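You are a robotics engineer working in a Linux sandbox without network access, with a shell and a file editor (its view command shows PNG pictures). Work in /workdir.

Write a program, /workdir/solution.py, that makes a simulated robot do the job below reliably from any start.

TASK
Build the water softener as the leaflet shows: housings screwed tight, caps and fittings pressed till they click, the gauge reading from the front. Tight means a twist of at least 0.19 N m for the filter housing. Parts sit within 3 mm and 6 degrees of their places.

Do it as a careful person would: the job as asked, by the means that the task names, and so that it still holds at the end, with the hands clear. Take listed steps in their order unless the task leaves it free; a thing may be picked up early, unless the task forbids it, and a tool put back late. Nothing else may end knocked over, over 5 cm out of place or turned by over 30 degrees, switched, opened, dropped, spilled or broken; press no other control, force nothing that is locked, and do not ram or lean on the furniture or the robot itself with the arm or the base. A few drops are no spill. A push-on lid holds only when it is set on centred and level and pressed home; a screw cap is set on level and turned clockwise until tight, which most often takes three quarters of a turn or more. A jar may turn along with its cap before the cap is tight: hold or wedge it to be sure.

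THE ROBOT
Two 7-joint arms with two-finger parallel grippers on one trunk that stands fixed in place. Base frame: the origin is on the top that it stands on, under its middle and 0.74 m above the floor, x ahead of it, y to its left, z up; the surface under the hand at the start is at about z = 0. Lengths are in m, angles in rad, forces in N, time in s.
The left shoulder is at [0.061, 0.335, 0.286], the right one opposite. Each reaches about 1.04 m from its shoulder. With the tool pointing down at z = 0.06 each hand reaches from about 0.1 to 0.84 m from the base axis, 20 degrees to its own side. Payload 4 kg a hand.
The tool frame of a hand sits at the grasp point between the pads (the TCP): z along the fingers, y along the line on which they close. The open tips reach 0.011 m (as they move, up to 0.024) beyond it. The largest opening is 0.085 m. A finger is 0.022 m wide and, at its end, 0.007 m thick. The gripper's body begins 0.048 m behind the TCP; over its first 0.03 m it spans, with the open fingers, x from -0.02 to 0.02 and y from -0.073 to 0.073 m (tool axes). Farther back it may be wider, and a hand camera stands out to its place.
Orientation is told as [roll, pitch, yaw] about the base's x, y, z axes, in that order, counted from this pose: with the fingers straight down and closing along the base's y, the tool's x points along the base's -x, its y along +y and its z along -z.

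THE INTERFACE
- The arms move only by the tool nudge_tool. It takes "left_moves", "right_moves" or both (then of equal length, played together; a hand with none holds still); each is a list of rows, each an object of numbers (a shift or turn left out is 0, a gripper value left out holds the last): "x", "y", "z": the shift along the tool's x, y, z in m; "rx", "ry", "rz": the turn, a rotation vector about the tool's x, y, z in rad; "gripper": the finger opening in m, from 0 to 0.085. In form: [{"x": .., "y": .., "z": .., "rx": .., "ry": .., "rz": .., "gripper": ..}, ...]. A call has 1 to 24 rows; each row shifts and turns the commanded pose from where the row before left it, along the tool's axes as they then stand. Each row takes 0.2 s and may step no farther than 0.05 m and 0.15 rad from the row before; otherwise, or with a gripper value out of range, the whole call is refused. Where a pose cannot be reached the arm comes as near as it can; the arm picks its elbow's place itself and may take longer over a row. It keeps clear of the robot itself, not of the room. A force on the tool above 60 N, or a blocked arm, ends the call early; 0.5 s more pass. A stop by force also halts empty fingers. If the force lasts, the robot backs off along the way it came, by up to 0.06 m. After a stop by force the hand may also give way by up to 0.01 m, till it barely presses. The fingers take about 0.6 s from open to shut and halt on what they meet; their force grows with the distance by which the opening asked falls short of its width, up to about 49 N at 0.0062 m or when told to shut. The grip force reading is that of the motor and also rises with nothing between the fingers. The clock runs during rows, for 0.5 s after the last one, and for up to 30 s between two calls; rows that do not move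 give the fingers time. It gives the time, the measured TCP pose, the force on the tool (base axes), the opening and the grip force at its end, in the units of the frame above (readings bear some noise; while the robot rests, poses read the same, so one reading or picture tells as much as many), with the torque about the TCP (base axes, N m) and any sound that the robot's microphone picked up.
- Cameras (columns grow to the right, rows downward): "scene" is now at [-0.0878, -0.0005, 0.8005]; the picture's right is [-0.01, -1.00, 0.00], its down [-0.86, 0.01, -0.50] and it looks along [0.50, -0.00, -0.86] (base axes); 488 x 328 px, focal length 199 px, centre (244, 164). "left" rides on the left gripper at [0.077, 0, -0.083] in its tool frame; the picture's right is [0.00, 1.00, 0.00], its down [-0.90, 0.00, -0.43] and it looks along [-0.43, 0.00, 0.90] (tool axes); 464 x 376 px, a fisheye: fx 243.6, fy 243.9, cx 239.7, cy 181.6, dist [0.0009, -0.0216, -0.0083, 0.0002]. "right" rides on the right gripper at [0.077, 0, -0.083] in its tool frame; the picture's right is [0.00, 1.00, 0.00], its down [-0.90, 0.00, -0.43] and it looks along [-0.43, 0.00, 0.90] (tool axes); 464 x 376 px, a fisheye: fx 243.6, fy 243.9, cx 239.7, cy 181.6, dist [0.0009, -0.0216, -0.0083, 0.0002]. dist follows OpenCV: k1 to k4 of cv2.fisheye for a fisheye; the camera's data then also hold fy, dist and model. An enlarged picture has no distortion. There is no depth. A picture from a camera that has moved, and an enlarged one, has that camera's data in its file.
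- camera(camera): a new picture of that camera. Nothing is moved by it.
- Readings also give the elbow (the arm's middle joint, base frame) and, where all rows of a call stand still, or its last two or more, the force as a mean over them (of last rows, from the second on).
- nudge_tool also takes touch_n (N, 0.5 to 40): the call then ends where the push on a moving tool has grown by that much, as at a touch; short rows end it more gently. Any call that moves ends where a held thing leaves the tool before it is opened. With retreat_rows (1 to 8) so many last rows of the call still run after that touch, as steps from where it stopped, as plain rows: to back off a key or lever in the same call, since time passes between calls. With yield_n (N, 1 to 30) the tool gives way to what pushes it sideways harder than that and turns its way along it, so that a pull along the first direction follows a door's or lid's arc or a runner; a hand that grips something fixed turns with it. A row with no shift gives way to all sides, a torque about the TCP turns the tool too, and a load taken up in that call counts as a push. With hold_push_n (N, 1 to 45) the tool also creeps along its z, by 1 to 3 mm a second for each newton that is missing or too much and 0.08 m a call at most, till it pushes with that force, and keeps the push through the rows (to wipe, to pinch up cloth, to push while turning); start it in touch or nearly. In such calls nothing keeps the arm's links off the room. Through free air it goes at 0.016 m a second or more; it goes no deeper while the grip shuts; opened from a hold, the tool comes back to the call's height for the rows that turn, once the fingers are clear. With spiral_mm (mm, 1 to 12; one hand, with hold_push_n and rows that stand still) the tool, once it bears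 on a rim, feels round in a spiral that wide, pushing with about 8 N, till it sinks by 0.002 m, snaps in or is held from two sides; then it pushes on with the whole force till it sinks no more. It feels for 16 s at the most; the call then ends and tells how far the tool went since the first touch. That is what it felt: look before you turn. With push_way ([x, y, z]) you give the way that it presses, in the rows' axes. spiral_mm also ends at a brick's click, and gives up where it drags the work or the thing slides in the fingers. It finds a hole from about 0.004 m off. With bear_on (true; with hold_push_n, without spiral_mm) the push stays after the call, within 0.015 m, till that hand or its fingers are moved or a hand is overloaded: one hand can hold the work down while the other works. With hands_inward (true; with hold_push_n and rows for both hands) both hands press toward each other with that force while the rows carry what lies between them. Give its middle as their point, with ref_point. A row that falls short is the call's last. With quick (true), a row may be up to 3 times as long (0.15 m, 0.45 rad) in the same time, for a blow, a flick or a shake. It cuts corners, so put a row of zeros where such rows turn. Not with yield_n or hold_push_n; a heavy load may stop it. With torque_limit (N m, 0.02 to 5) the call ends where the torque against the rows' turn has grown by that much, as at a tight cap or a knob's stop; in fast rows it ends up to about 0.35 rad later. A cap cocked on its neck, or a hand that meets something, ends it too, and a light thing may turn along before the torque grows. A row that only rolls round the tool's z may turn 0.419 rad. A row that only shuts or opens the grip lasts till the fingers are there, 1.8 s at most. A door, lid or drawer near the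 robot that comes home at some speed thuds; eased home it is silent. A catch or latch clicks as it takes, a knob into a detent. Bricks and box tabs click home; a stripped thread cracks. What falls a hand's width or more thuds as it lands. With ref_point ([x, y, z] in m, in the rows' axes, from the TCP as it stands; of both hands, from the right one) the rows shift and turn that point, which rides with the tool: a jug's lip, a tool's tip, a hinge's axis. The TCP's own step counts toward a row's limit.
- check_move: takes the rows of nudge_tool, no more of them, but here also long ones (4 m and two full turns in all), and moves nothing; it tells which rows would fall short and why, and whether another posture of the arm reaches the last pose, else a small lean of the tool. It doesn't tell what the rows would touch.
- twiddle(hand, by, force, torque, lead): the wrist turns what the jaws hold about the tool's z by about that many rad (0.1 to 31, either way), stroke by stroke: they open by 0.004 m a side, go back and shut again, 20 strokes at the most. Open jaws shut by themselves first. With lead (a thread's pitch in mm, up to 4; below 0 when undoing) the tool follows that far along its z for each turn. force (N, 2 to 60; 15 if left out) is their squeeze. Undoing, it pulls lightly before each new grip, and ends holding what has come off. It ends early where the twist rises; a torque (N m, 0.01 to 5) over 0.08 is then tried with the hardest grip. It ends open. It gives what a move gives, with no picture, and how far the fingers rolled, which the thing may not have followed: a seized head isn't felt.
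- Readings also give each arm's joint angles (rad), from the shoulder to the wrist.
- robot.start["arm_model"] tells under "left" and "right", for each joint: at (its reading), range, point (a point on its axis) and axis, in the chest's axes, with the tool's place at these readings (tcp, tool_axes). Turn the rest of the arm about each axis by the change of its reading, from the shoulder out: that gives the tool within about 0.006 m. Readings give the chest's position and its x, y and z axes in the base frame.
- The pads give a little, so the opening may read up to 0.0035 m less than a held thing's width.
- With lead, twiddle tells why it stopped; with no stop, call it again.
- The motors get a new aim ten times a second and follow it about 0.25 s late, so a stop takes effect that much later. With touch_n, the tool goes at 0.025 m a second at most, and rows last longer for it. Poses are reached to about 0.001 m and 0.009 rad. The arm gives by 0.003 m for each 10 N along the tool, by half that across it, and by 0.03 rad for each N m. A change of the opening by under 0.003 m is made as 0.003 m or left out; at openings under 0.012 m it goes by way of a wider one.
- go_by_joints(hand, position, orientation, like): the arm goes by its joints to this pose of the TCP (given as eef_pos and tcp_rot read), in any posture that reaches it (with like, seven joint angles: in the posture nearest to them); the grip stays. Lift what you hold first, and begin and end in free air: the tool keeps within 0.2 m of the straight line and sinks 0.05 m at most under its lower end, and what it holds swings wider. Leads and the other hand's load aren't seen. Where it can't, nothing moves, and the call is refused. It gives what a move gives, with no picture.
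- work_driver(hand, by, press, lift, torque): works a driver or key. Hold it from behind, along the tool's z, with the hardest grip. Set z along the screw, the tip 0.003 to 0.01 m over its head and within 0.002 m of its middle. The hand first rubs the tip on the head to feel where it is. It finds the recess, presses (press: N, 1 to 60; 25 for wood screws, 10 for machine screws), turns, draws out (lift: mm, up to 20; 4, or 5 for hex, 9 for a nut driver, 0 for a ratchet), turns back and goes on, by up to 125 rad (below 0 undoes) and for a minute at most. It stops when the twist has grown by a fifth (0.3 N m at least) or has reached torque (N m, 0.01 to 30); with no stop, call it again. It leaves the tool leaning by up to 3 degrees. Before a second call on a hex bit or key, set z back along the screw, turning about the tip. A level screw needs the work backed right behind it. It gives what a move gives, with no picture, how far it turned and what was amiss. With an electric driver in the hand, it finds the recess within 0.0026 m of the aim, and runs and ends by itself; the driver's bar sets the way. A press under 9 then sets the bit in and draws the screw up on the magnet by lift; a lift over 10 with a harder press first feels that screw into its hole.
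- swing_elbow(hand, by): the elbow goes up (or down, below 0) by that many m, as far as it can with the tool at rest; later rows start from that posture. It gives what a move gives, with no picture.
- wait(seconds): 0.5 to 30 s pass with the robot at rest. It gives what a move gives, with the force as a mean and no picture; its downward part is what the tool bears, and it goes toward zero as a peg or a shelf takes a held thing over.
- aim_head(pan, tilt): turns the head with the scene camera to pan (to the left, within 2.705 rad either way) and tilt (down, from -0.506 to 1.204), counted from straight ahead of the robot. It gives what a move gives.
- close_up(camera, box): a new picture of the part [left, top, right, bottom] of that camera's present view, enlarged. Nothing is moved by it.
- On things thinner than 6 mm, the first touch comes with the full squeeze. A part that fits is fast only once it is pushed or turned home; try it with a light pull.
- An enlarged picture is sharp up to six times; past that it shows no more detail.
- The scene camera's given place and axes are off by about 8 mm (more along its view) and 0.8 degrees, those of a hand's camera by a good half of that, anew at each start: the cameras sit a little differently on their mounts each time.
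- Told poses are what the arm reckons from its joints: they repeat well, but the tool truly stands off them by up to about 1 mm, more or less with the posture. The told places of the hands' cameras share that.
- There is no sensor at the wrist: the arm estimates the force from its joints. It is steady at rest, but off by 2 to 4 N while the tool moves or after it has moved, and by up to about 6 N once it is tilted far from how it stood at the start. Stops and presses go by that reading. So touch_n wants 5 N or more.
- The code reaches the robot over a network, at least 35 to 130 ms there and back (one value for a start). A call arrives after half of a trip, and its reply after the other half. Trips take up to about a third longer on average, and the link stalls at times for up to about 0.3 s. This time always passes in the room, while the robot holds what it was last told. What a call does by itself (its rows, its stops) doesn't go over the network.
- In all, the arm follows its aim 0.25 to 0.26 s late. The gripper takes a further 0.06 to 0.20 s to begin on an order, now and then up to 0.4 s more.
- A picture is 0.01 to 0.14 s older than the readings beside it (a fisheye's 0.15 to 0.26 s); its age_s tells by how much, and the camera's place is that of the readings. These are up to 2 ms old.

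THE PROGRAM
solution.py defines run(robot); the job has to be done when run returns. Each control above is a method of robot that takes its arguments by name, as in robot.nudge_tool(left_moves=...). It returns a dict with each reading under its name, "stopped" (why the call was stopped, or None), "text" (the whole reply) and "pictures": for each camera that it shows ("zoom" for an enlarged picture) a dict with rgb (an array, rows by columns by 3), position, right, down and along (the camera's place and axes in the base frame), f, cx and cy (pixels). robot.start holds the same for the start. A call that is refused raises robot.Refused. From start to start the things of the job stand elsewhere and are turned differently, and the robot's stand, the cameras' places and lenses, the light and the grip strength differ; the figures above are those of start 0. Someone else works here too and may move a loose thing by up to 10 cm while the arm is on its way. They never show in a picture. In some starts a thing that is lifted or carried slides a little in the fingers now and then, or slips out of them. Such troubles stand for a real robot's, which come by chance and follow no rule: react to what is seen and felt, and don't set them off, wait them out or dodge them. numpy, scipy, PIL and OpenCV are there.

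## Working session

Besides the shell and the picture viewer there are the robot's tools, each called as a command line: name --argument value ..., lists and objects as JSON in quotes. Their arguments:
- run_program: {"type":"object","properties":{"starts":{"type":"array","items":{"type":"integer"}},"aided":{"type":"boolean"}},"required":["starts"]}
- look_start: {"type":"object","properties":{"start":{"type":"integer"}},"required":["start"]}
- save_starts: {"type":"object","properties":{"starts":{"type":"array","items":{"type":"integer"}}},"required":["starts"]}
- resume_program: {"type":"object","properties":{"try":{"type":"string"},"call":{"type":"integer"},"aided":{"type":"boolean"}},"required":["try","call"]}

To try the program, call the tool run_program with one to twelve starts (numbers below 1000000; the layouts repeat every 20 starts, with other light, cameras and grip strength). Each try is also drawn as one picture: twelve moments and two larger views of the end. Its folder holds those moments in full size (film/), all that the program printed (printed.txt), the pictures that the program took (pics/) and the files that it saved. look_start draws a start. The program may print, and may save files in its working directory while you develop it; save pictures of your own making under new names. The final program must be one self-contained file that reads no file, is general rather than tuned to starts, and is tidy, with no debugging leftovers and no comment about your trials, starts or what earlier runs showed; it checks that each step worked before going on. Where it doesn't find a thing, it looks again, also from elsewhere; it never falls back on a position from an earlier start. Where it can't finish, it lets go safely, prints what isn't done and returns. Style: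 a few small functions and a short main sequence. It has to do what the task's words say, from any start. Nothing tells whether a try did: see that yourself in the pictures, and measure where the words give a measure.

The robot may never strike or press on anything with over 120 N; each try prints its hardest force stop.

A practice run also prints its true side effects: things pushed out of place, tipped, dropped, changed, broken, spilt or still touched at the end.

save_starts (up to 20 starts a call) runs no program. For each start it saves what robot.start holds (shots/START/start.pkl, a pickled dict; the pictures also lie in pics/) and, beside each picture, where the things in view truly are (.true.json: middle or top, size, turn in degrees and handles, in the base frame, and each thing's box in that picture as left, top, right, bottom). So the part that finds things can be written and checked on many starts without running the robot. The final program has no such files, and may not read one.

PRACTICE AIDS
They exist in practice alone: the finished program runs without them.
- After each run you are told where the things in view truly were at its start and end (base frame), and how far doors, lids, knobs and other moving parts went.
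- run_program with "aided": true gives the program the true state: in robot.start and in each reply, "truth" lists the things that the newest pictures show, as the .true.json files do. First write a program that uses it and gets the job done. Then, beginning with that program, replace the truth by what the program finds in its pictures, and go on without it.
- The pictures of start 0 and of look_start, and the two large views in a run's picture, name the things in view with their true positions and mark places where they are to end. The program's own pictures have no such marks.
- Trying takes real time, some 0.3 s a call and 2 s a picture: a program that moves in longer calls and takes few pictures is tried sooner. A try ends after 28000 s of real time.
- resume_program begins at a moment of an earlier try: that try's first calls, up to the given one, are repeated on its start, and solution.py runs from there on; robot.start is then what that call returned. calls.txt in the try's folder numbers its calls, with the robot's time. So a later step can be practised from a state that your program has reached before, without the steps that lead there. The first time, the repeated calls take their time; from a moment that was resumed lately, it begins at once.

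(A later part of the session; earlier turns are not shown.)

```bash
cd /workdir && ls && wc -l src/* && cat src/a_head.py src/b_arm.py
```

```text
kin0.py
lib0.py
mont.py
pics
runs
shots
solution.py
src
start0
tmp
vis0.py
  117 src/a_head.py
  115 src/b_arm.py
  201 src/c_plan.py
   47 src/x_survey.py
   44 src/z_dev.py
  524 total
"""Builds the water softener of the leaflet with two arms and their cameras.

Lengths are in metres. A part's frame stands in the middle of its foot, with z up its axis. The base's frame stands on
the table under its middle, with x to the right and y to the back as seen from its front.
"""
from dataclasses import dataclass

import cv2
import numpy as np
from scipy.ndimage import map_coordinates
from scipy.optimize import least_squares
from scipy.spatial import ConvexHull
from scipy.spatial.distance import cdist
from scipy.spatial.transform import Rotation


@dataclass(frozen=True)
class Kind:
    """A kind of part: a stack of round sections, each as (bottom, top, radius)."""
    name: str
    sections: tuple
    low: float              # height of the fingertips over the foot in a grasp
    squeeze: float          # how far the opening asked falls short of the width
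    joint: str              # "rest", "click" or "screw"
    entry: float            # how far above its seat the foot first meets what it goes on

    @property
    def radius(self):
        return self.sections[0][2]

    @property
    def height(self):
        return self.sections[-1][1]


CARTRIDGE = ((0, 0.066, 0.0175), (0.066, 0.073, 0.0058))
NIPPLE = ((0, 0.024, 0.0085), (0.024, 0.043, 0.007))
RING = Kind("sealing ring", ((0, 0.009, 0.016),), 0.0015, 0.004, "rest", 0.040)
SEDIMENT = Kind("sediment cartridge", CARTRIDGE, 0.04, 0.007, "rest", 0.031)
RESIN = Kind("resin cartridge", CARTRIDGE, 0.04, 0.007, "rest", 0.031)
CARBON = Kind("carbon cartridge", CARTRIDGE, 0.04, 0.007, "rest", 0.031)
CAP = Kind("cartridge cap", ((0, 0.014, 0.012),), 0.004, 0.01, "click", 0.007)
HOUSING = Kind("filter housing", ((0, 0.111, 0.029),), 0.085, 0.007, "screw", 0.1)
INLET = Kind("inlet nipple", NIPPLE, 0.012, 0.01, "click", 0.009)
OUTLET = Kind("outlet nipple", NIPPLE, 0.012, 0.01, "click", 0.009)
KNOB = Kind("blending knob", ((0, 0.02, 0.013),), 0.006, 0.01, "click", 0.009)
GAUGE = Kind("pressure gauge", ((0, 0.022, 0.016),), 0.006, 0.01, "click", 0.009)

BASE_HALF, BASE_TOP = np.array([0.138, 0.066]), 0.034
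POSTS = [(x, 0.028) for x in (-0.09, 0, 0.09)]
FITTINGS = {INLET: (-0.115, -0.043, 0.0125), OUTLET: (0.115, -0.043, 0.0125),
            KNOB: (0.04, -0.043, 0.0035), GAUGE: (-0.04, -0.043, 0.0055)}       # x, y and radius of socket or pin
FITTING_TOP = 0.043
STEPS = ([(RING, (*post, 0.046)) for post in POSTS]
         + [(kind, (*post, 0.055)) for kind, post in zip((SEDIMENT, RESIN, CARBON), POSTS)]
         + [(CAP, (*post, 0.121)) for post in POSTS]
         + [(HOUSING, (*post, 0.035)) for post in POSTS]
         + [(kind, (x, y, BASE_TOP)) for kind, (x, y, _) in FITTINGS.items()])

DOWN = np.diag([-1.0, 1.0, -1.0])
HEADINGS = np.arange(24) * np.pi / 12
ROBOT_PILLARS = np.array([(0, 0, 0.05, 0.09), (0.045, 0, 0.033, 0.09), (0, 0, 0.03, 0.9), (-0.08, 0, 0.06, 0.9),
                          (0.06, 0.33, 0.052, 0.36), (0.06, -0.33, 0.052, 0.36)])      # x, y, radius, top
ROBOT_OUTLINE = np.array([(0.06, 0.35), (0.06, -0.35), (-0.15, 0.25), (-0.15, -0.25)])


class Trouble(Exception):
    """An attempt at a step has to be given up."""


# ---------------------------------------------------------------- geometry

def frame(position=(0, 0, 0), axes=np.eye(3)):
    position, axes = np.asarray(position, float), np.asarray(axes, float)
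    out = np.zeros(np.broadcast_shapes(position.shape[:-1], axes.shape[:-2]) + (4, 4))
    out[..., :3, :3], out[..., :3, 3], out[..., 3, 3] = axes, position, 1
    return out


def turn(axis, angle):
    vector = np.asarray(angle, float)[..., None] * (np.eye(3)["xyz".index(axis)] if isinstance(axis, str) else axis)
    return Rotation.from_rotvec(vector.reshape(-1, 3)).as_matrix().reshape(vector.shape[:-1] + (3, 3))


def spin(angle):
    return frame(axes=turn("z", angle))


def raised(pose, by):
    return frame((0, 0, by)) @ pose


def carry(pose, points):
    """The points, given in the frame of a pose (or of each of many), in the outer frame."""
    return np.asarray(points) @ np.swapaxes(pose[..., :3, :3], -1, -2) + pose[..., None, :3, 3]


def gap(a, b):
    """Distance and angle between two poses."""
    return np.linalg.norm(a[:3, 3] - b[:3, 3]), Rotation.from_matrix(a[:3, :3].T @ b[:3, :3]).magnitude()


def fingertip(width):
    """How far the fingertips reach beyond the TCP at this opening."""
    return 0.024 - 0.0572 * (1 - np.sqrt(1 - ((width / 2 - 0.006) / 0.0572) ** 2))


def hand_spheres(width):
    """Fingers, gripper, camera and wrist as rows of x, y, z, radius in the tool frame."""
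    tip, half = fingertip(width), width / 2
    side = [(x, half + y, tip - z, 0) for x in (-0.011, 0, 0.011) for y in (0, 0.008) for z in (0, 0.018)]
    side += [(0, half + 0.008, tip - 0.036, 0.014), (0, half + 0.017, tip - 0.053, 0.016), (0, 0.05, -0.068, 0.023),
             (0, 0.018, -0.085, 0.037), (0.078, 0.025, -0.1, 0.022), (0.055, 0.028, -0.165, 0.026)]
    middle = [(0.078, 0, -0.095, 0.022), (0.05, 0, -0.12, 0.025)] + [(0, 0, z, 0.046) for z in (-0.135, -0.19, -0.25, -0.31)]
    return np.vstack([side, np.array(side) * (1, -1, 1, 1), middle])


# ---------------------------------------------------------------- arms

class Arm:
    """One arm: its kinematics, its last readings and its plain moves."""

    def __init__(self, robot, side):
        self.robot, self.side = robot, side
        model, chest = robot.start["arm_model"][side], np.array(robot.start["chest position"])
        self.at, self.limits = np.array(model["at"]), np.array(model["range"])
        self.pivots, self.axes = model["point"] + chest, [a / np.linalg.norm(a) for a in np.array(model["axis"])]
        self.tool = frame(model["tcp"] + chest, np.transpose(model["tool_axes"]))
        self.upright, pivots, axes = (x[0] for x in self.forward(np.zeros((1, 7))))
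        self.shoulder = np.r_[pivots[0, :2], pivots[1, 2]]
        self.lengths = np.diff(np.r_[pivots[1::2, 2], self.upright[2, 3]])
        self.sense = np.round(axes[:, 1] + axes[:, 2])
        self.keep(robot.start)
        self.aim = self.pose                    # the commanded pose
        self.held = None                        # the thing in the hand and its pose in the tool frame

    def keep(self, reply):
        self.pose = frame(reply[f"{self.side}_eef_pos"], Rotation.from_euler("xyz", reply[f"{self.side}_tcp_rot"]).as_matrix() @ DOWN)
        self.joints, self.width = np.array(reply[f"{self.side}_joint angles"]), reply[f"{self.side}_gripper_width"]
        self.force, self.moment = np.array(reply[f"{self.side}_ft_force"]), np.array(reply[f"{self.side}_moment"])
        return reply

    def forward(self, joints):
        """Tool poses, joint pivots and joint axes of many postures."""
        link, pivots, axes = frame(np.zeros((len(joints), 3))), [], []
        for angle, pivot, axis in zip((joints - self.at).T, self.pivots, self.axes):
            pivots.append(link[:, :3, :3] @ pivot + link[:, :3, 3])
            axes.append(link[:, :3, :3] @ axis)
            rotation = turn(axis, angle)
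            link = link @ frame(pivot - rotation @ pivot, rotation)
        return link @ self.tool, np.stack(pivots, 1), np.stack(axes, 1)

    def solve(self, poses):
        """Elbow-up postures for many poses, and each one's least room to a joint's end (below 0: out of reach)."""
        upper, fore, hand = self.lengths
        x, y, z = (poses[:, :3, 3] - hand * poses[:, :3, 2] - self.shoulder).T
        elbow = np.arccos(np.clip((x * x + y * y + z * z - upper ** 2 - fore ** 2) / (2 * upper * fore), -1, 1))
        swing = np.arctan2(y, x)
        lift = np.arctan2(np.hypot(x, y), z) - np.arctan2(fore * np.sin(elbow), upper + fore * np.cos(elbow))
        m = (turn("z", swing) @ turn("y", lift + elbow)).transpose(0, 2, 1) @ poses[:, :3, :3] @ self.upright[:3, :3].T
        flip = np.where(m[:, 0, 2] < -abs(m[:, 1, 2]), -1, 1)
        wrist = (np.arctan2(flip * m[:, 1, 2], flip * m[:, 0, 2]), flip * np.arccos(np.clip(m[:, 2, 2], -1, 1)),
                 np.arctan2(flip * m[:, 2, 1], -flip * m[:, 2, 0]))
        joints = np.column_stack([swing, lift, 0 * x, elbow, *wrist]) * self.sense
        room = np.minimum(joints - self.limits[:, 0], self.limits[:, 1] - joints) - (0, 0, 0, 0, 0.1, 0, 0.15)
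        return joints, np.minimum(room.min(1), elbow - 0.3)

    def body(self, joints, width, load=None):
        """Spheres that cover the hand, its load and the arm's links in many postures: middles and radii."""
        poses, pivots, _ = self.forward(joints)
        spheres = hand_spheres(width) if load is None else np.vstack([hand_spheres(width), load])
        links = np.stack([pivots[:, 3] + t * (pivots[:, 5] - pivots[:, 3]) for t in (0, 0.25, 0.5, 0.75)]
                         + [(pivots[:, 3] * 2 + pivots[:, 1]) / 3], 1)
        return np.concatenate([carry(poses, spheres[:, :3]), links], 1), np.r_[spheres[:, 3], [0.052] * 5]

    def rows(self, goal, step, start=None):
        """The rows of a straight line from the commanded pose."""
        start = self.aim if start is None else start
        shift, twist = goal[:3, 3] - start[:3, 3], Rotation.from_matrix(start[:3, :3].T @ goal[:3, :3]).as_rotvec()
        count = int(max(np.linalg.norm(shift) / step, np.linalg.norm(twist) / 0.14)) + 1
        axes = start[:3, :3] @ turn(twist, np.arange(count) / count)
        return [dict(zip(("x", "y", "z", "rx", "ry", "rz"), np.r_[shift @ a, twist] / count)) for a in axes]

    def nudge(self, rows, **options):
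        return self.keep(self.robot.nudge_tool(**{f"{self.side}_moves": rows}, **options))

    def slide(self, goal, step=0.04, rest=0, **options):
        """Goes straight to a pose and rests there for some rows; tells whether nothing stopped it."""
        rows = self.rows(goal, step) + [{}] * rest
        for first in range(0, len(rows), 24):
            reply = self.nudge(rows[first:first + 24], **options)
            if reply["stopped"] or any("out of reach" in key for key in reply):
                self.aim = self.pose
                return False
        self.aim = goal
        return True

    def swing(self, goal, joints):
        """Goes to a pose by the joints; tells whether the robot found a way."""
        orientation = Rotation.from_matrix(goal[:3, :3] @ DOWN).as_euler("xyz")
        try:
            reply = self.keep(self.robot.go_by_joints(hand=self.side, position=goal[:3, 3].tolist(),
                                                      orientation=orientation.tolist(), like=joints.tolist()))
        except self.robot.Refused:
            return False
        self.aim = self.pose if reply["stopped"] else goal
        return not reply["stopped"]

    def reaches(self, goal):
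        """Asks the robot whether a straight line to this pose is free of the robot itself."""
        reply = self.robot.check_move(**{f"{self.side}_moves": self.rows(goal, 0.03)[:24]})
        return not any("fall short" in key for key in reply)

    def grip(self, width):
        self.nudge([{"gripper": float(np.clip(width, 0, 0.085))}])

    def push(self, force, rows, **options):
        """Presses straight down with this force."""
        reply = self.nudge([{}] * rows, hold_push_n=force, push_way=(-self.pose[2, :3]).tolist(), **options)
        self.aim = self.pose
        return reply

    def load(self):
        """Spheres that cover the held thing, in the tool frame."""
        if self.held is None:
            return None
        thing, pose = self.held
        ring = thing.kind.radius * np.column_stack([np.cos(HEADINGS[::3]), np.sin(HEADINGS[::3]), np.zeros(8)])
        points = np.vstack([ring + (0, 0, z) for z in np.linspace(0, thing.kind.height, 3)] + [np.zeros(3)])
        return np.column_stack([carry(pose, points), np.zeros(len(points))])
```

```bash
cd /workdir && cat src/c_plan.py src/x_survey.py src/z_dev.py
```

```text
# ---------------------------------------------------------------- the table and the plans made for it

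@dataclass(eq=False)
class Thing:
    kind: Kind
    pose: np.ndarray
    seated: bool = False

    @property
    def upright(self):
        return self.pose[2, 2] > 0.7

    @property
    def middle(self):
        return carry(self.pose, [(0, 0, self.kind.height / 2)])[0]

    @property
    def floor(self):
        """The height of what it rests on."""
        return self.middle[2] - (self.kind.height / 2 if abs(self.pose[2, 2]) > 0.7 else self.kind.radius)

    def pillars(self):
        """Upright cylinders that cover it, as rows of x, y, radius, top."""
        kind = self.kind
        if self.upright:
            return [(*self.pose[:2, 3], radius, self.pose[2, 3] + top) for _, top, radius in kind.sections]
        return [(x, y, kind.radius, z + kind.radius) for x, y, z in carry(self.pose, np.outer(np.linspace(0, kind.height, 5), (0, 0, 1)))]


class Table:
    """What is known to stand where."""

    def __init__(self):
        self.base, self.things, self.spots = None, [], []       # spots: flat places that parts were taken from

    def move_base(self, pose):
        for thing in self.things:
            if thing.seated:
                thing.pose = pose @ np.linalg.inv(self.base) @ thing.pose
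        self.base = pose

    def pillars(self, without):
        studs = [(*post, *size) for post in POSTS for size in ((0.0245, 0.046), (0.006, 0.086))]
        studs = np.array(studs + [(*fitting, FITTING_TOP) for fitting in FITTINGS.values()])
        studs[:, :2] = studs[:, :2] @ self.base[:2, :2].T + self.base[:2, 3]
        return np.array([*studs, *(pillar for thing in self.things if thing is not without for pillar in thing.pillars())])

    def room(self, points):
        """How far points stay inside the space taken to be free of the leaflet and the walls. It stands on the area
        that the robot and the parts span and widens a little upward."""
        places = np.array([*self.spots, *(thing.middle for thing in self.things)]).reshape(-1, 3)
        corners = carry(self.base, [(*(BASE_HALF * (x, y)), 0) for x in (-1, 1) for y in (-1, 1)])
        sides = ConvexHull(np.vstack([places[:, :2], corners[:, :2], ROBOT_OUTLINE])).equations
        outside = (points[..., :2] @ sides[:, :2].T + sides[:, 2]).max(-1)
        from_place = cdist(points.reshape(-1, 3)[:, :2], np.vstack([places, self.base[:3, 3]])[:, :2]).min(1).reshape(outside.shape)
        return np.minimum(0.55 * points[..., 2] - np.minimum(outside, from_place - 0.05), 0.15 - outside)

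    def clearance(self, points, radii, without=None, robot=True):
        """How far each sphere stays from everything."""
        pillars = np.vstack([self.pillars(without), ROBOT_PILLARS]) if robot else self.pillars(without)
        flat, height = points.reshape(-1, 3)[:, :2], points[..., 2]
        beside = (cdist(flat, pillars[:, :2]) - pillars[:, 2]).reshape(*height.shape, -1)
        clear = np.maximum(beside, height[..., None] - pillars[:, 3]).min(-1)
        on_base = (abs((points[..., :2] - self.base[:2, 3]) @ self.base[:2, :2]) - BASE_HALF).max(-1)
        return np.min([clear, np.maximum(on_base, height - BASE_TOP), height, self.room(points)], 0) - radii


@dataclass
class Plan:
    cost: float
    arm: Arm
    grasp: np.ndarray       # the tool's pose in the part's frame
    goal: np.ndarray        # the part's pose at the end


HOVER = 0.07


def opening(kind):
    return min(2 * kind.radius + 0.014, 0.085)


def grasps(thing):
    """Tool poses that hold a thing by its sides, in its frame, and their costs."""
    kind, poses, costs = thing.kind, [], []
    for lean in (0, 0.15, 0.3, 0.45, 0.6, 0.75) if thing.upright else (0.65, 0.8, 0.95, 1.1, 1.3, 1.57, 1.85, 2.1, 2.3, 2.5):
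        if thing.upright:
            low, out = kind.low, np.clip(0.0015 / max(np.tan(lean), 1e-6), 0.003, 0.011)
        else:
            low, out = min(kind.low, kind.height / 2), 0.022 * max(np.cos(lean), 0) - min(kind.radius - 0.002, 0.011)
            low = low if lean < 1.4 else kind.height * 0.4 - 0.011 * np.sin(lean)
        axes = turn("y", lean) @ DOWN
        pose = frame((out, 0, low) - axes @ (-0.011, 0, fingertip(2 * kind.radius)), axes) @ spin([0, np.pi][:1 + (lean > 0)])
        poses.append((spin(HEADINGS if thing.upright else HEADINGS[::12])[:, None] @ pose).reshape(-1, 4, 4))
        costs += [4 * lean + (lean > 0) if thing.upright else 1.5 * abs(lean - 1.2)] * len(poses[-1])
    return np.concatenate(poses), np.array(costs)


def rate(arm, table, poses, width, rise, without=None, target=None):
    """The cost of coming down to each pose from a height above it, and the posture up there."""
    low, low_room = arm.solve(poses)
    high, high_room = arm.solve(raised(poses, rise))
    room = np.minimum(low_room, high_room)
    cost = np.where(room > 0.03, 8 * np.maximum(0.25 - room, 0) + np.maximum(abs(high - low).max(1) - 0.5, 0) * 3, np.inf)
    for some in np.array_split(np.flatnonzero(np.isfinite(cost)), 1 + len(poses) // 300):
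        if len(some):
            clear = table.clearance(*arm.body(low[some], width), without)
            cost[some] += np.where(clear.min(1) > 0.0005, 0, np.inf) + (np.maximum(1 - clear / 0.025, 0) ** 2)[:, np.r_[hand_spheres(width)[:, 3], [1] * 5] > 0].sum(1)
    return cost, high


def plan_move(arms, table, thing, goals, rise, shunned):
    """The cheapest arm and grasp that take a thing from where it is to one of the goal poses."""
    holds, hold_costs = grasps(thing)
    width, best = opening(thing.kind), None
    for rank, arm in enumerate(arms):
        cost, pick_joints = rate(arm, table, thing.pose @ holds, width, HOVER, thing)
        cost += hold_costs + 0.6 * abs(pick_joints - arm.joints).max(1) + 2.5 * rank
        for side, pose in shunned:
            cost += 6 * (side == arm.side) * (abs(thing.pose @ holds - pose)[:, :3].max((1, 2)) < 0.45)
        chosen = [i for i in np.argsort(cost)[:max(1500 // len(goals), 6)] if np.isfinite(cost[i])]
        if not chosen:
            continue
        place_cost, place_joints = rate(arm, table, (goals @ holds[chosen, None]).reshape(-1, 4, 4), width, rise, thing)
        way = abs(place_joints.reshape(len(chosen), -1, 7) - pick_joints[chosen, None]).max(2)
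        total = cost[chosen, None] + place_cost.reshape(way.shape) + 0.8 * way
        i, j = np.unravel_index(total.argmin(), total.shape)
        if total[i, j] < (best.cost if best else np.inf):
            best = Plan(total[i, j], arm, holds[chosen[i]], goals[j])
    return best


def routes(arm, goal):
    """Ever higher ways to a pose, each as its stops and their postures: directly, or by way of the line's middle."""
    for level in np.arange(min(arm.aim[2, 3], goal[2, 3]), 0.42, 0.02):
        start, end = (raised(pose, max(level - pose[2, 3], 0)) for pose in (arm.aim, goal))
        joints, room = arm.solve(np.array([start, end]))
        if level <= arm.aim[2, 3]:
            joints[0], room[0] = arm.joints, 1
        if room.min() > 0:
            yield [start, end], joints
            middle = frame((start[:3, 3] + end[:3, 3]) / 2, arm.forward(joints.mean(0)[None])[0][0, :3, :3])
            between, room = arm.solve(middle[None])
            if room > 0:
                yield [start, middle, end], np.vstack([joints[0], between, joints[1]])


def travel(arm, table, goal):
    """Takes the hand to a pose, as low over the table as clears everything on the way."""
    best = -0.03, None, None
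    for stops, joints in routes(arm, goal):
        way = np.linspace(joints[:-1], joints[1:], 24).reshape(-1, 7)
        clear = table.clearance(*arm.body(way, arm.width, arm.load()), arm.held and arm.held[0], False).min()
        if clear > best[0] + 0.002:
            best = clear, stops, joints
        if clear > 0.014:
            break
    _, stops, joints = best
    if stops is None:
        raise Trouble("there is no free way for the hand")
    if stops[0][2, 3] > arm.aim[2, 3] + 0.002:
        arm.slide(stops[0])
    for stop, posture in zip(stops[1:], joints[1:]):
        if not arm.swing(stop, posture):
            hops = np.linspace(arm.joints, posture, 5)[1:-1]
            if not (all(arm.swing(*hop) for hop in zip(arm.forward(hops)[0], hops)) and arm.swing(stop, posture)):
                raise Trouble("the arm did not get there")
    if stops[-1][2, 3] > goal[2, 3] + 0.002:
        arm.slide(goal)


def make_room(idle, busy, table, poses):
    """Moves the idle arm aside if it stands in the way of the other one's poses."""
    stops = np.vstack([busy.joints, busy.solve(np.array(poses))[0]])
    points, radii = busy.body(np.concatenate([np.linspace(a, b, 6) for a, b in zip(stops, stops[1:])]), 0.06)
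    swept, swept_radii = points[:, radii > 0.02].reshape(-1, 3), np.tile(radii[radii > 0.02], len(points))

    def distance(joints):
        points, radii = idle.body(joints, idle.width)
        return np.array([(cdist(p[radii > 0.01], swept) - swept_radii - radii[radii > 0.01, None]).min() for p in points])

    if distance(idle.joints[None])[0] > 0.07:
        return
    places = np.array([idle.shoulder * (1, 1, 0) + (reach * np.cos(a), reach * np.sin(a), 0.3) for a in HEADINGS for reach in (0.27, 0.36, 0.48, 0.6)])
    places = places[((places[:, 0] > 0.17) | (places[:, 1] / idle.shoulder[1] > 0.5)) & (table.room(places) > 0.1)]
    parks = frame(places[:, None], turn("z", HEADINGS[::4]) @ DOWN).reshape(-1, 4, 4)
    cost, joints = rate(idle, table, parks, idle.width, 0)
    free = np.isfinite(cost)
    cost[free] += 0.5 * abs(joints[free] - idle.joints).max(1) - 40 * np.minimum(distance(joints[free]), 0.18)
    travel(idle, table, parks[cost.argmin()])


def withdraw(arm, table):
    """Draws the hand from wherever it starts up and in, to the space over the work area."""
    pose = raised(arm.aim, max(0.3 - arm.aim[2, 3], 0))
    inward = (table.base[:3, 3] + arm.shoulder) / 2 - pose[:3, 3]
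    poses = frame(pose[:3, 3] + np.outer(np.arange(8) / 10, inward * (1, 1, 0)), pose[:3, :3])
    clear = table.clearance(*arm.body(arm.solve(poses)[0], arm.width), robot=False).min(1)
    arm.slide(poses[np.minimum(clear, 0.04).argmax()])


KINDS={k.name:k for k,_ in STEPS}
SEEN=[]
def snap(robot,arm,tag,box=None,cam=None):
    cam=cam or arm.side
    r=robot.camera(camera=cam) if box is None else robot.close_up(camera=cam,box=[int(b) for b in box])
    LOG[-1]['tag']=tag; SEEN.extend(things_of(r))
    return r['pictures'][cam if box is None else 'zoom']
def proj(c,P):
    d=np.asarray(P,float)-c['position']; x,y,z=d@c['right'],d@c['down'],d@c['along']
    r=np.hypot(x,y); t=np.arctan2(r,z); k=c['dist']; td=t*(1+k[0]*t**2+k[1]*t**4+k[2]*t**6+k[3]*t**8)
    return np.array([c['cx']+c['f']*x/r*td, c['cy']+c['fy']*y/r*td])
def run(robot):
    arms=[Arm(robot,'right'),Arm(robot,'left')]; tb=Table()
    for v in (50,160):
        for u in (66,183,300): snap(robot,None,'tile',[u,v,u+122,v+122],'scene')
    T={}
    for x in things_of(robot.start)+SEEN: T[(x['name'],tuple(x['centre']))]=x
    for x in T.values():
        if 'base' in x['name']: tb.base=frame([*x['centre'][:2],0],turn('z',np.radians(x['yaw'])))
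        elif x['name'] in KINDS:
            k=KINDS[x['name']]
            if x['tilt']>45: p=frame(x['centre'],turn('z',np.radians(x['yaw']))@turn('y',np.pi/2))@frame((0,0,-k.height/2))
            else: p=frame([*x['centre'][:2],x['foot_top_z'][0]],turn('z',np.radians(x['yaw'])))
            tb.things.append(Thing(k,p))
    if not any(t.kind is KNOB for t in tb.things): tb.things.append(Thing(KNOB,[t for t in tb.things if t.kind is GAUGE][0].pose@frame((0.058,0.03,0))))
    try:
        for arm in arms: withdraw(arm,tb)
        for arm,other in (arms,arms[::-1]):
            views=frame(tb.base[:3,3]+(0,0,0.18),turn('z',HEADINGS)@DOWN); cost,q=rate(arm,tb,views,0.085,0)
            best=min(((np.sum(cost[(i+s*np.array([0,6,12]))%24])+abs(q[i]-arm.joints).max()+abs(np.diff(q[(i+s*np.array([0,6,12]))%24],axis=0)).max(1).sum(),i,s) for i in range(24) for s in (-1,1)))
            if not np.isfinite(best[0]): print(arm.side,'no calibration views'); continue
            vs=views[(best[1]+best[2]*np.array([0,6,12]))%24]
            make_room(other,arm,tb,vs)
            for v in vs:
                travel(arm,tb,v); arm.slide(v,rest=2); p=snap(robot,arm,'calib'); note('calib',arm.side,gap(arm.pose,v),arm.joints)
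        arms.reverse()
        for kind in (RING,CAP,SEDIMENT,RESIN,CARBON,HOUSING,KNOB,GAUGE,INLET,OUTLET):
            c=[t for t in tb.things if t.kind is kind]
            if not c: print('no',kind.name); continue
            th=c[0]; p=plan_move(arms,tb,th,th.pose[None],0.07,[])
            if p.arm is not arms[0]: arms.reverse()
            arm=arms[0]; h=raised(th.pose@p.grasp,HOVER); make_room(arms[1],arm,tb,[h]); travel(arm,tb,h)
            arm.grip(opening(kind)); arm.slide(h,rest=1)
            w=snap(robot,arm,'wide '+kind.name); u,v=proj(w,th.middle); half=40+kind.height*500
            snap(robot,arm,'zoom '+kind.name,np.clip([u-half,v-half,u+half,v+half],0,[464,376,464,376]))
            note(kind.name,arm.side,arm.reaches(th.pose@p.grasp),np.round(gap(arm.pose,h),4),arm.joints)
    except Trouble as e: print('TROUBLE',e)


# ---- development logger
import pickle, time, sys
LOG=[]; TRACE=open('trace.txt','w')
def note(*a):
    print(*a,file=TRACE); TRACE.flush()
def things_of(r):
    t=r.get('truth'); return [] if t is None else t if isinstance(t,list) else t['things']
np.set_printoptions(precision=4,suppress=True,linewidth=200)
class Spy:
    def __init__(s,robot): s.r=robot; s.start=robot.start; s.Refused=robot.Refused; s.n=0; s.last=robot.start
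    def __getattr__(s,name):
        def call(**kw):
            side=kw.get('hand') or ('left' if 'left_moves' in kw else 'right' if 'right_moves' in kw else None)
            f=sys._getframe(1); who=[]
            while f and f.f_code.co_name!='run' and len(who)<4: who.append(f.f_code.co_name); f=f.f_back
            args={k:(len(v) if 'moves' in k else np.round(v,3).tolist() if not isinstance(v,str) else v) for k,v in kw.items() if k not in('hand','push_way')}
            head='<'.join(w for w in who if w not in('nudge','<genexpr>','<listcomp>'))
            try: r=getattr(s.r,name)(**kw)
            except s.r.Refused as e: note('  REFUSED',head,side,args,e); raise
            s.n+=1
            if 'time' in r: s.last=r
            if name in('camera','close_up'):
                LOG.append(dict(n=s.n,who=head,cam=kw['camera'],box=kw.get('box'),pic=r['pictures'][kw['camera'] if name=='camera' else 'zoom'],truth=things_of(r),
                                read={k:v for k,v in s.last.items() if k not in('pictures','text','truth','arm_model')}))
                note(s.n,'  picture',len(LOG)-1,head,kw['camera'],kw.get('box',''))
            elif name=='check_move': note(s.n,'  check',head,r['text'][:160])
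            elif side:
                if name=='go_by_joints': args={'like':np.round(kw['like'],2).tolist(),'got':np.round(r[side+'_joint angles'],2).tolist()}
                extra={k:str(v)[:110] for k,v in r.items() if not k.startswith(('left_','right_','left joints','right joints','chest','head','time','truth','pictures','text','stopped'))}
                note(s.n,r['time'],side[0].upper(),head,{k:v for k,v in args.items() if 'moves' not in k} or '',r[side+'_eef_pos'],r[side+'_tcp_rot'],'F',r[side+'_ft_force'],'Mz',r[side+'_moment'][2],'w',r[side+'_gripper_width'],r[side+'_grip_force'],
                     ('STOP '+r['stopped'].replace('the force on the tool changed by as much as was asked','touch').split(';')[0]) if r['stopped'] else '',extra or '',
                     r['text'].split('\n')[0][:200] if name=='twiddle' or 'spiral_mm' in kw else '')
            return r
        return call
_run=run
def run(robot):
    t0=time.time()
    try: _run(Spy(robot))
    finally:
        for l in LOG:
            l['pic']=dict(l['pic']); l['pic']['rgb']=cv2.imencode('.png',l['pic']['rgb'])[1]
        pickle.dump(LOG,open('log.pkl','wb')); note('real',time.time()-t0,'cpu',time.process_time())
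```

```bash
cd /workdir && cat tmp/mock.py vis0.py tmp/meas2.py mont.py
```

```text
"""Ideal kinematic stand-in for the robot; records the closest approach to the true leaflet and wall."""
import sys,json,pickle,time,types,numpy as np
def build(*names):
    src=''.join(open(f'/workdir/src/{n}.py').read() for n in names)
    M=types.ModuleType('M'); sys.modules['M']=M; exec(compile(src,'src','exec'),M.__dict__); open('/workdir/tmp/src_all.py','w').write(src); return M
def truth_of(i):
    T={}
    for c in ('scene','left','right'):
        t=json.load(open(f'/workdir/shots/{i}/pics/000_{c}.true.json')); t=t if isinstance(t,list) else t['things']
        for x in t: T[(x['name'],tuple(x['centre']))]=x
    return list(T.values())
class Mock:
    class Refused(Exception): pass
    def __init__(s,M,i):
        s.M=M; s.start=dict(pickle.load(open(f'/workdir/shots/{i}/start.pkl','rb'))); s.start['truth']=s.truth=truth_of(i); s.state=dict(s.start); s.t=0
        s.arms={h:M.Arm(s,h) for h in ('left','right')}; s.worst=dict(leaf=1,wall=1,arm=1); s.started=False
        rings=sorted([x for x in s.truth if 'ring' in x['name']],key=lambda x:np.linalg.norm(np.array(x['centre'])-[y for y in s.truth if 'sediment' in y['name']][0]['centre']))
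        s.tab=M.frame([*rings[0]['centre'][:2],0],M.turn('z',np.radians(rings[0]['yaw'])))
    def check(s,h,qs):
        a=s.arms[h]; p,r=a.body(qs,a.width); l=s.M.carry(np.linalg.inv(s.tab),p)
        wall=0.375-l[...,1]-r
        leaf=np.max([(0.225+0.577*l[...,2]-l[...,1])*0.866,abs(l[...,0]-0.273)-0.19,l[...,2]-0.27],0)-r
        o=s.arms['left' if h=='right' else 'right']; po,ro=o.body(o.joints[None],o.width)
        arm=(s.M.cdist(p.reshape(-1,3),po[0])-ro-np.tile(r,len(p))[:,None]).min()
        if s.t>4:
            for k,v in (('leaf',leaf.min()),('wall',wall.min()),('arm',arm)): s.worst[k]=min(s.worst[k],round(float(v),3))
    def reply(s,h,pose,q):
        a=s.arms[h]; s.check(h,np.linspace(a.joints,q,15)); a.pose=pose; a.joints=q
        s.state.update({f'{h}_eef_pos':pose[:3,3].tolist(),f'{h}_tcp_rot':s.M.Rotation.from_matrix(pose[:3,:3]@s.M.DOWN).as_euler('xyz').tolist(),f'{h}_joint angles':q.tolist(),f'{h}_gripper_width':a.width,'time':s.t,'stopped':None})
        return dict(s.state)
    def nudge_tool(s,left_moves=None,right_moves=None,**kw):
        h='left' if left_moves else 'right'; a=s.arms[h]; p=a.pose
        for r in left_moves or right_moves:
            p=p@s.M.frame([r.get(k,0) for k in 'xyz'],s.M.Rotation.from_rotvec([r.get('r'+k,0) for k in 'xyz']).as_matrix()); s.t+=0.2
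            a.width=r.get('gripper',a.width)
        s.t+=0.6; return s.reply(h,p,a.solve(p[None])[0][0])
    def go_by_joints(s,hand,position,orientation,like):
        s.t+=1+abs(np.array(like)-s.arms[hand].joints).max()/0.36
        return s.reply(hand,s.M.frame(position,s.M.Rotation.from_euler('xyz',orientation).as_matrix()@s.M.DOWN),np.array(like))
    def check_move(s,**kw): return {'text':''}
    def camera(s,camera): return {'pictures':{camera:s.start['pictures'][camera]},'truth':s.truth}
    def close_up(s,camera,box): return {'pictures':{'zoom':s.start['pictures'][camera]},'truth':s.truth}
if __name__=='__main__':
    import os; os.chdir('/workdir/tmp')
    M=build('a_head','b_arm','c_plan','x_survey','z_dev')
    for i in range(20):
        r=Mock(M,i); M.LOG.clear(); M.SEEN.clear(); M.run(r); print(i,round(r.t),r.worst)
import numpy as np, cv2, json, glob
from scipy.spatial.transform import Rotation as Rot
from scipy.optimize import least_squares
from scipy.ndimage import map_coordinates
def load(f):
    c=json.load(open(f.replace('.png','.json')))
    c['rgb']=cv2.imread(f)[:,:,::-1].copy()
    for k in ('position','right','down','along','dist'):
        if k in c: c[k]=np.array(c[k])
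    c['name']=f
    return c
def campose(c,m):
    A=np.column_stack([c['right'],c['down'],c['along']])
    return c['position']+A@m[:3], A@Rot.from_rotvec(m[3:6]).as_matrix()
def project(c,m,P,off=0.5):
    p,A=campose(c,m); d=(np.asarray(P,float)-p)@A; x,y,z=d[...,0],d[...,1],d[...,2]
    if c.get('model')=='fisheye':
        r=np.hypot(x,y)+1e-12; t=np.arctan2(r,z); k=c['dist']; td=t*(1+k[0]*t**2+k[1]*t**4+k[2]*t**6+k[3]*t**8)
        return np.stack([c['cx']+c['f']*x/r*td, c['cy']+c['fy']*y/r*td],-1)-off
    return np.stack([c['cx']+c['f']*x/z,c['cy']+c['f']*y/z],-1)-0.5
def backproject(c,m,uv,z):
    p,A=campose(c,m); uv=np.asarray(uv,float)+0.5
    d=np.stack([(uv[...,0]-c['cx'])/c['f'],(uv[...,1]-c['cy'])/c['f'],np.ones(uv.shape[:-1])],-1)@A.T
    return p+d*((z-p[2])/d[...,2])[...,None]
def solid(*rims,n=60):
    a=np.linspace(0,2*np.pi,n,endpoint=False)
    return np.concatenate([np.column_stack([r*np.cos(a),r*np.sin(a),np.full(n,z)]) for z,r in rims])
def contour(P,eye,m=60):
    """weights (i,j,t) of m points along the silhouette of convex cloud P"""
    w=P.mean(0)-eye; w/=np.linalg.norm(w); a=np.cross(w,[0.3,0.9,0.1]); a/=np.linalg.norm(a); b=np.cross(w,a)
    d=P-eye; q=np.column_stack([d@a,d@b])/(d@w)[:,None]
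    h=cv2.convexHull((q*1000).astype(np.float32),returnPoints=False).ravel(); h=np.r_[h,h[0]]
    s=np.r_[0,np.cumsum(np.linalg.norm(np.diff(q[h],axis=0),axis=1))]
    t=np.interp(np.linspace(0,s[-1],m,endpoint=False),s,np.arange(len(h))); i=t.astype(int)
    return h[i],h[i+1],(t-i)[:,None]
def normals(uv):
    t=np.roll(uv,-1,0)-np.roll(uv,1,0); n=np.column_stack([t[:,1],-t[:,0]]); n/=np.linalg.norm(n,axis=1)[:,None]+1e-9
    return n*np.sign(np.sum(n*(uv-uv.mean(0))))
def edges(F,uv,n,L):
    s=np.arange(-L-2,L+2.01,0.5); p=uv[:,None]+n[:,None]*s[None,:,None]
    v=map_coordinates(F,[p[...,1],p[...,0]],order=1,cval=np.nan)
    g=np.nan_to_num(v[:,:-4]-v[:,4:],nan=-1); g=g[:,1:-1]*2+g[:,:-2]+g[:,2:]; s=s[3:-3]
    k=np.clip(g.argmax(1),1,g.shape[1]-2); r=np.arange(len(k)); a,b,c=g[r,k-1],g[r,k],g[r,k+1]
    return s[k]+0.5*np.clip(0.5*(a-c)/(a-2*b+c-1e-9),-1,1), b/4
def draw(c,uvs,scale=1):
    im=cv2.resize(c['rgb'][:,:,::-1],None,fx=scale,fy=scale,interpolation=cv2.INTER_CUBIC)
    for uv in uvs:
        for u,v in uv: cv2.circle(im,(int(((u+.5)*scale-.5)*16),int(((v+.5)*scale-.5)*16)),12,(255,0,255),-1,cv2.LINE_AA,4)
    return im
def tile(ims,cols):
    h=max(i.shape[0] for i in ims);w=max(i.shape[1] for i in ims); W=np.zeros((h*((len(ims)+cols-1)//cols),w*cols,3),np.uint8)
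    for k,i in enumerate(ims): W[(k//cols)*h:(k//cols)*h+i.shape[0],(k%cols)*w:(k%cols)*w+i.shape[1]]=i
    return W
import sys; sys.path.insert(0,'/workdir')
from vis0 import *
np.set_printoptions(precision=2,suppress=True,linewidth=150)
fs=sorted(glob.glob('runs/005_start1/pics/*zoom.png')); V=[load(f) for f in fs]
for v in V:
    f=cv2.GaussianBlur(v['rgb'].astype(np.float32),(0,0),1); v['brass']=(f[...,0]-f[...,2])/(f[...,0]+f[...,2]+10); v['dark']=-np.log(f.mean(2)+5)
names='bx by byaw top sx sy sz sr px pz1 pr1 pz2 pr2 oy bz br postr px2'.split()
g0=dict(bx=0.345,by=0.15,byaw=0,top=0.034,sx=0.115,sy=-0.043,sz=0.043,sr=0.0135,px=0.04,pz1=0.044,pr1=0.004,pz2=0.044,pr2=0.006,oy=0.027,bz=0.044,br=0.023,postr=0.006,px2=0.04)
x=np.r_[np.load('tmp/m1.npy')[:6],[g0[n] for n in names]]
def shapes(x):
    g=dict(zip(names,x[6:])); ch=0.001
    sock=solid((g['top'],g['sr']),(g['sz']-0.0005,g['sr']),(g['sz'],g['sr']-0.0005))
    boss=solid((g['top']+0.002,g['br']),(g['bz'],g['br']))
    post=solid((g['bz'],g['postr']),(0.086-0.0015,g['postr']),(0.086,g['postr']-0.0015))
    S=[[sock+[g['sx'],g['sy'],0]],[solid((g['top'],g['pr1']),(g['pz1']-ch,g['pr1']),(g['pz1'],g['pr1']-ch))+[g['px'],g['sy'],0]],
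       [solid((g['top'],g['pr2']),(g['pz2']-ch,g['pr2']),(g['pz2'],g['pr2']-ch))+[-g['px2'],g['sy'],0]],[sock+[-g['sx'],g['sy'],0]]]
    S+=[[boss+[dx,g['oy'],0],post+[dx,g['oy'],0]] for dx in (0,0.09,-0.09)]
    R=Rot.from_euler('z',g['byaw']-np.pi/2).as_matrix()
    return [[p@R.T+[g['bx'],g['by'],0] for p in s] for s in S]
for L in (12,10,6,4,3,3):
    S=shapes(x); obs=[]
    for i,v in enumerate(V):
        for k,P in enumerate(S[i%7]):
            a,b,t=contour(P,campose(v,x[:6])[0]); uv=project(v,x[:6],P[a]*(1-t)+P[b]*t); n=normals(uv)
            if i%7<4: e,w=edges(v['brass'],uv,n,L); ok=w>0.04
            else:
                e,w=edges(v['dark'],uv,n,L); 
                if k==1:
                    e2,w2=edges(-v['dark'],uv,n,L); e=np.where(w2>w,e2,e); w=np.maximum(w,w2)
                ok=w>0.04
            obs.append((i,k,a[ok],b[ok],t[ok],(uv+n*e[:,None])[ok],n[ok]))
    def res(x):
        S=shapes(x); out=[[(x[6+5]+0.043)*1e5]]
        for i,k,a,b,t,q,n in obs:
            P=S[i%7][k]; out.append(np.sum((project(V[i],x[:6],P[a]*(1-t)+P[b]*t)-q)*n,1))
        return np.concatenate(out)
    s=least_squares(res,x,loss='cauchy',f_scale=1.0,x_scale=1e-3); x=s.x
    print(L,np.median(np.abs(s.fun)),x[:3]*1000,np.degrees(x[3:6])); print({n:round(float(v*1000),2) for n,v in zip(names,x[6:])})
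S=shapes(x); ims=[]
for i,v in enumerate(V):
    uvs=[]
    for P in S[i%7]:
        a,b,t=contour(P,campose(v,x[:6])[0]); uvs.append(project(v,x[:6],P[a]*(1-t)+P[b]*t))
    ims.append(draw(v,uvs)[60:400,60:400])
cv2.imwrite('tmp/c.png',tile(ims[7:28:1][::1][:14],5)); np.save('tmp/m2.npy',x)
import sys,glob
from PIL import Image, ImageDraw
def mont(fs,out,cols=4,scale=1):
    ims=[Image.open(f).convert('RGB') for f in fs]
    w=int(max(i.size[0] for i in ims)*scale);h=int(max(i.size[1] for i in ims)*scale)
    W=Image.new('RGB',(w*min(cols,len(ims)),h*((len(ims)+cols-1)//cols)))
    for i,(f,im) in enumerate(zip(fs,ims)):
        if scale!=1: im=im.resize((int(im.size[0]*scale),int(im.size[1]*scale)),Image.LANCZOS)
        d=ImageDraw.Draw(im); d.text((3,3),'/'.join(f.split('/')[-3::2])[-34:],fill=(255,0,255))
        W.paste(im,((i%cols)*w,(i//cols)*h))
    W.save(out)
if __name__=='__main__':
    mont(sys.argv[4:],sys.argv[1],int(sys.argv[2]),float(sys.argv[3]))
```

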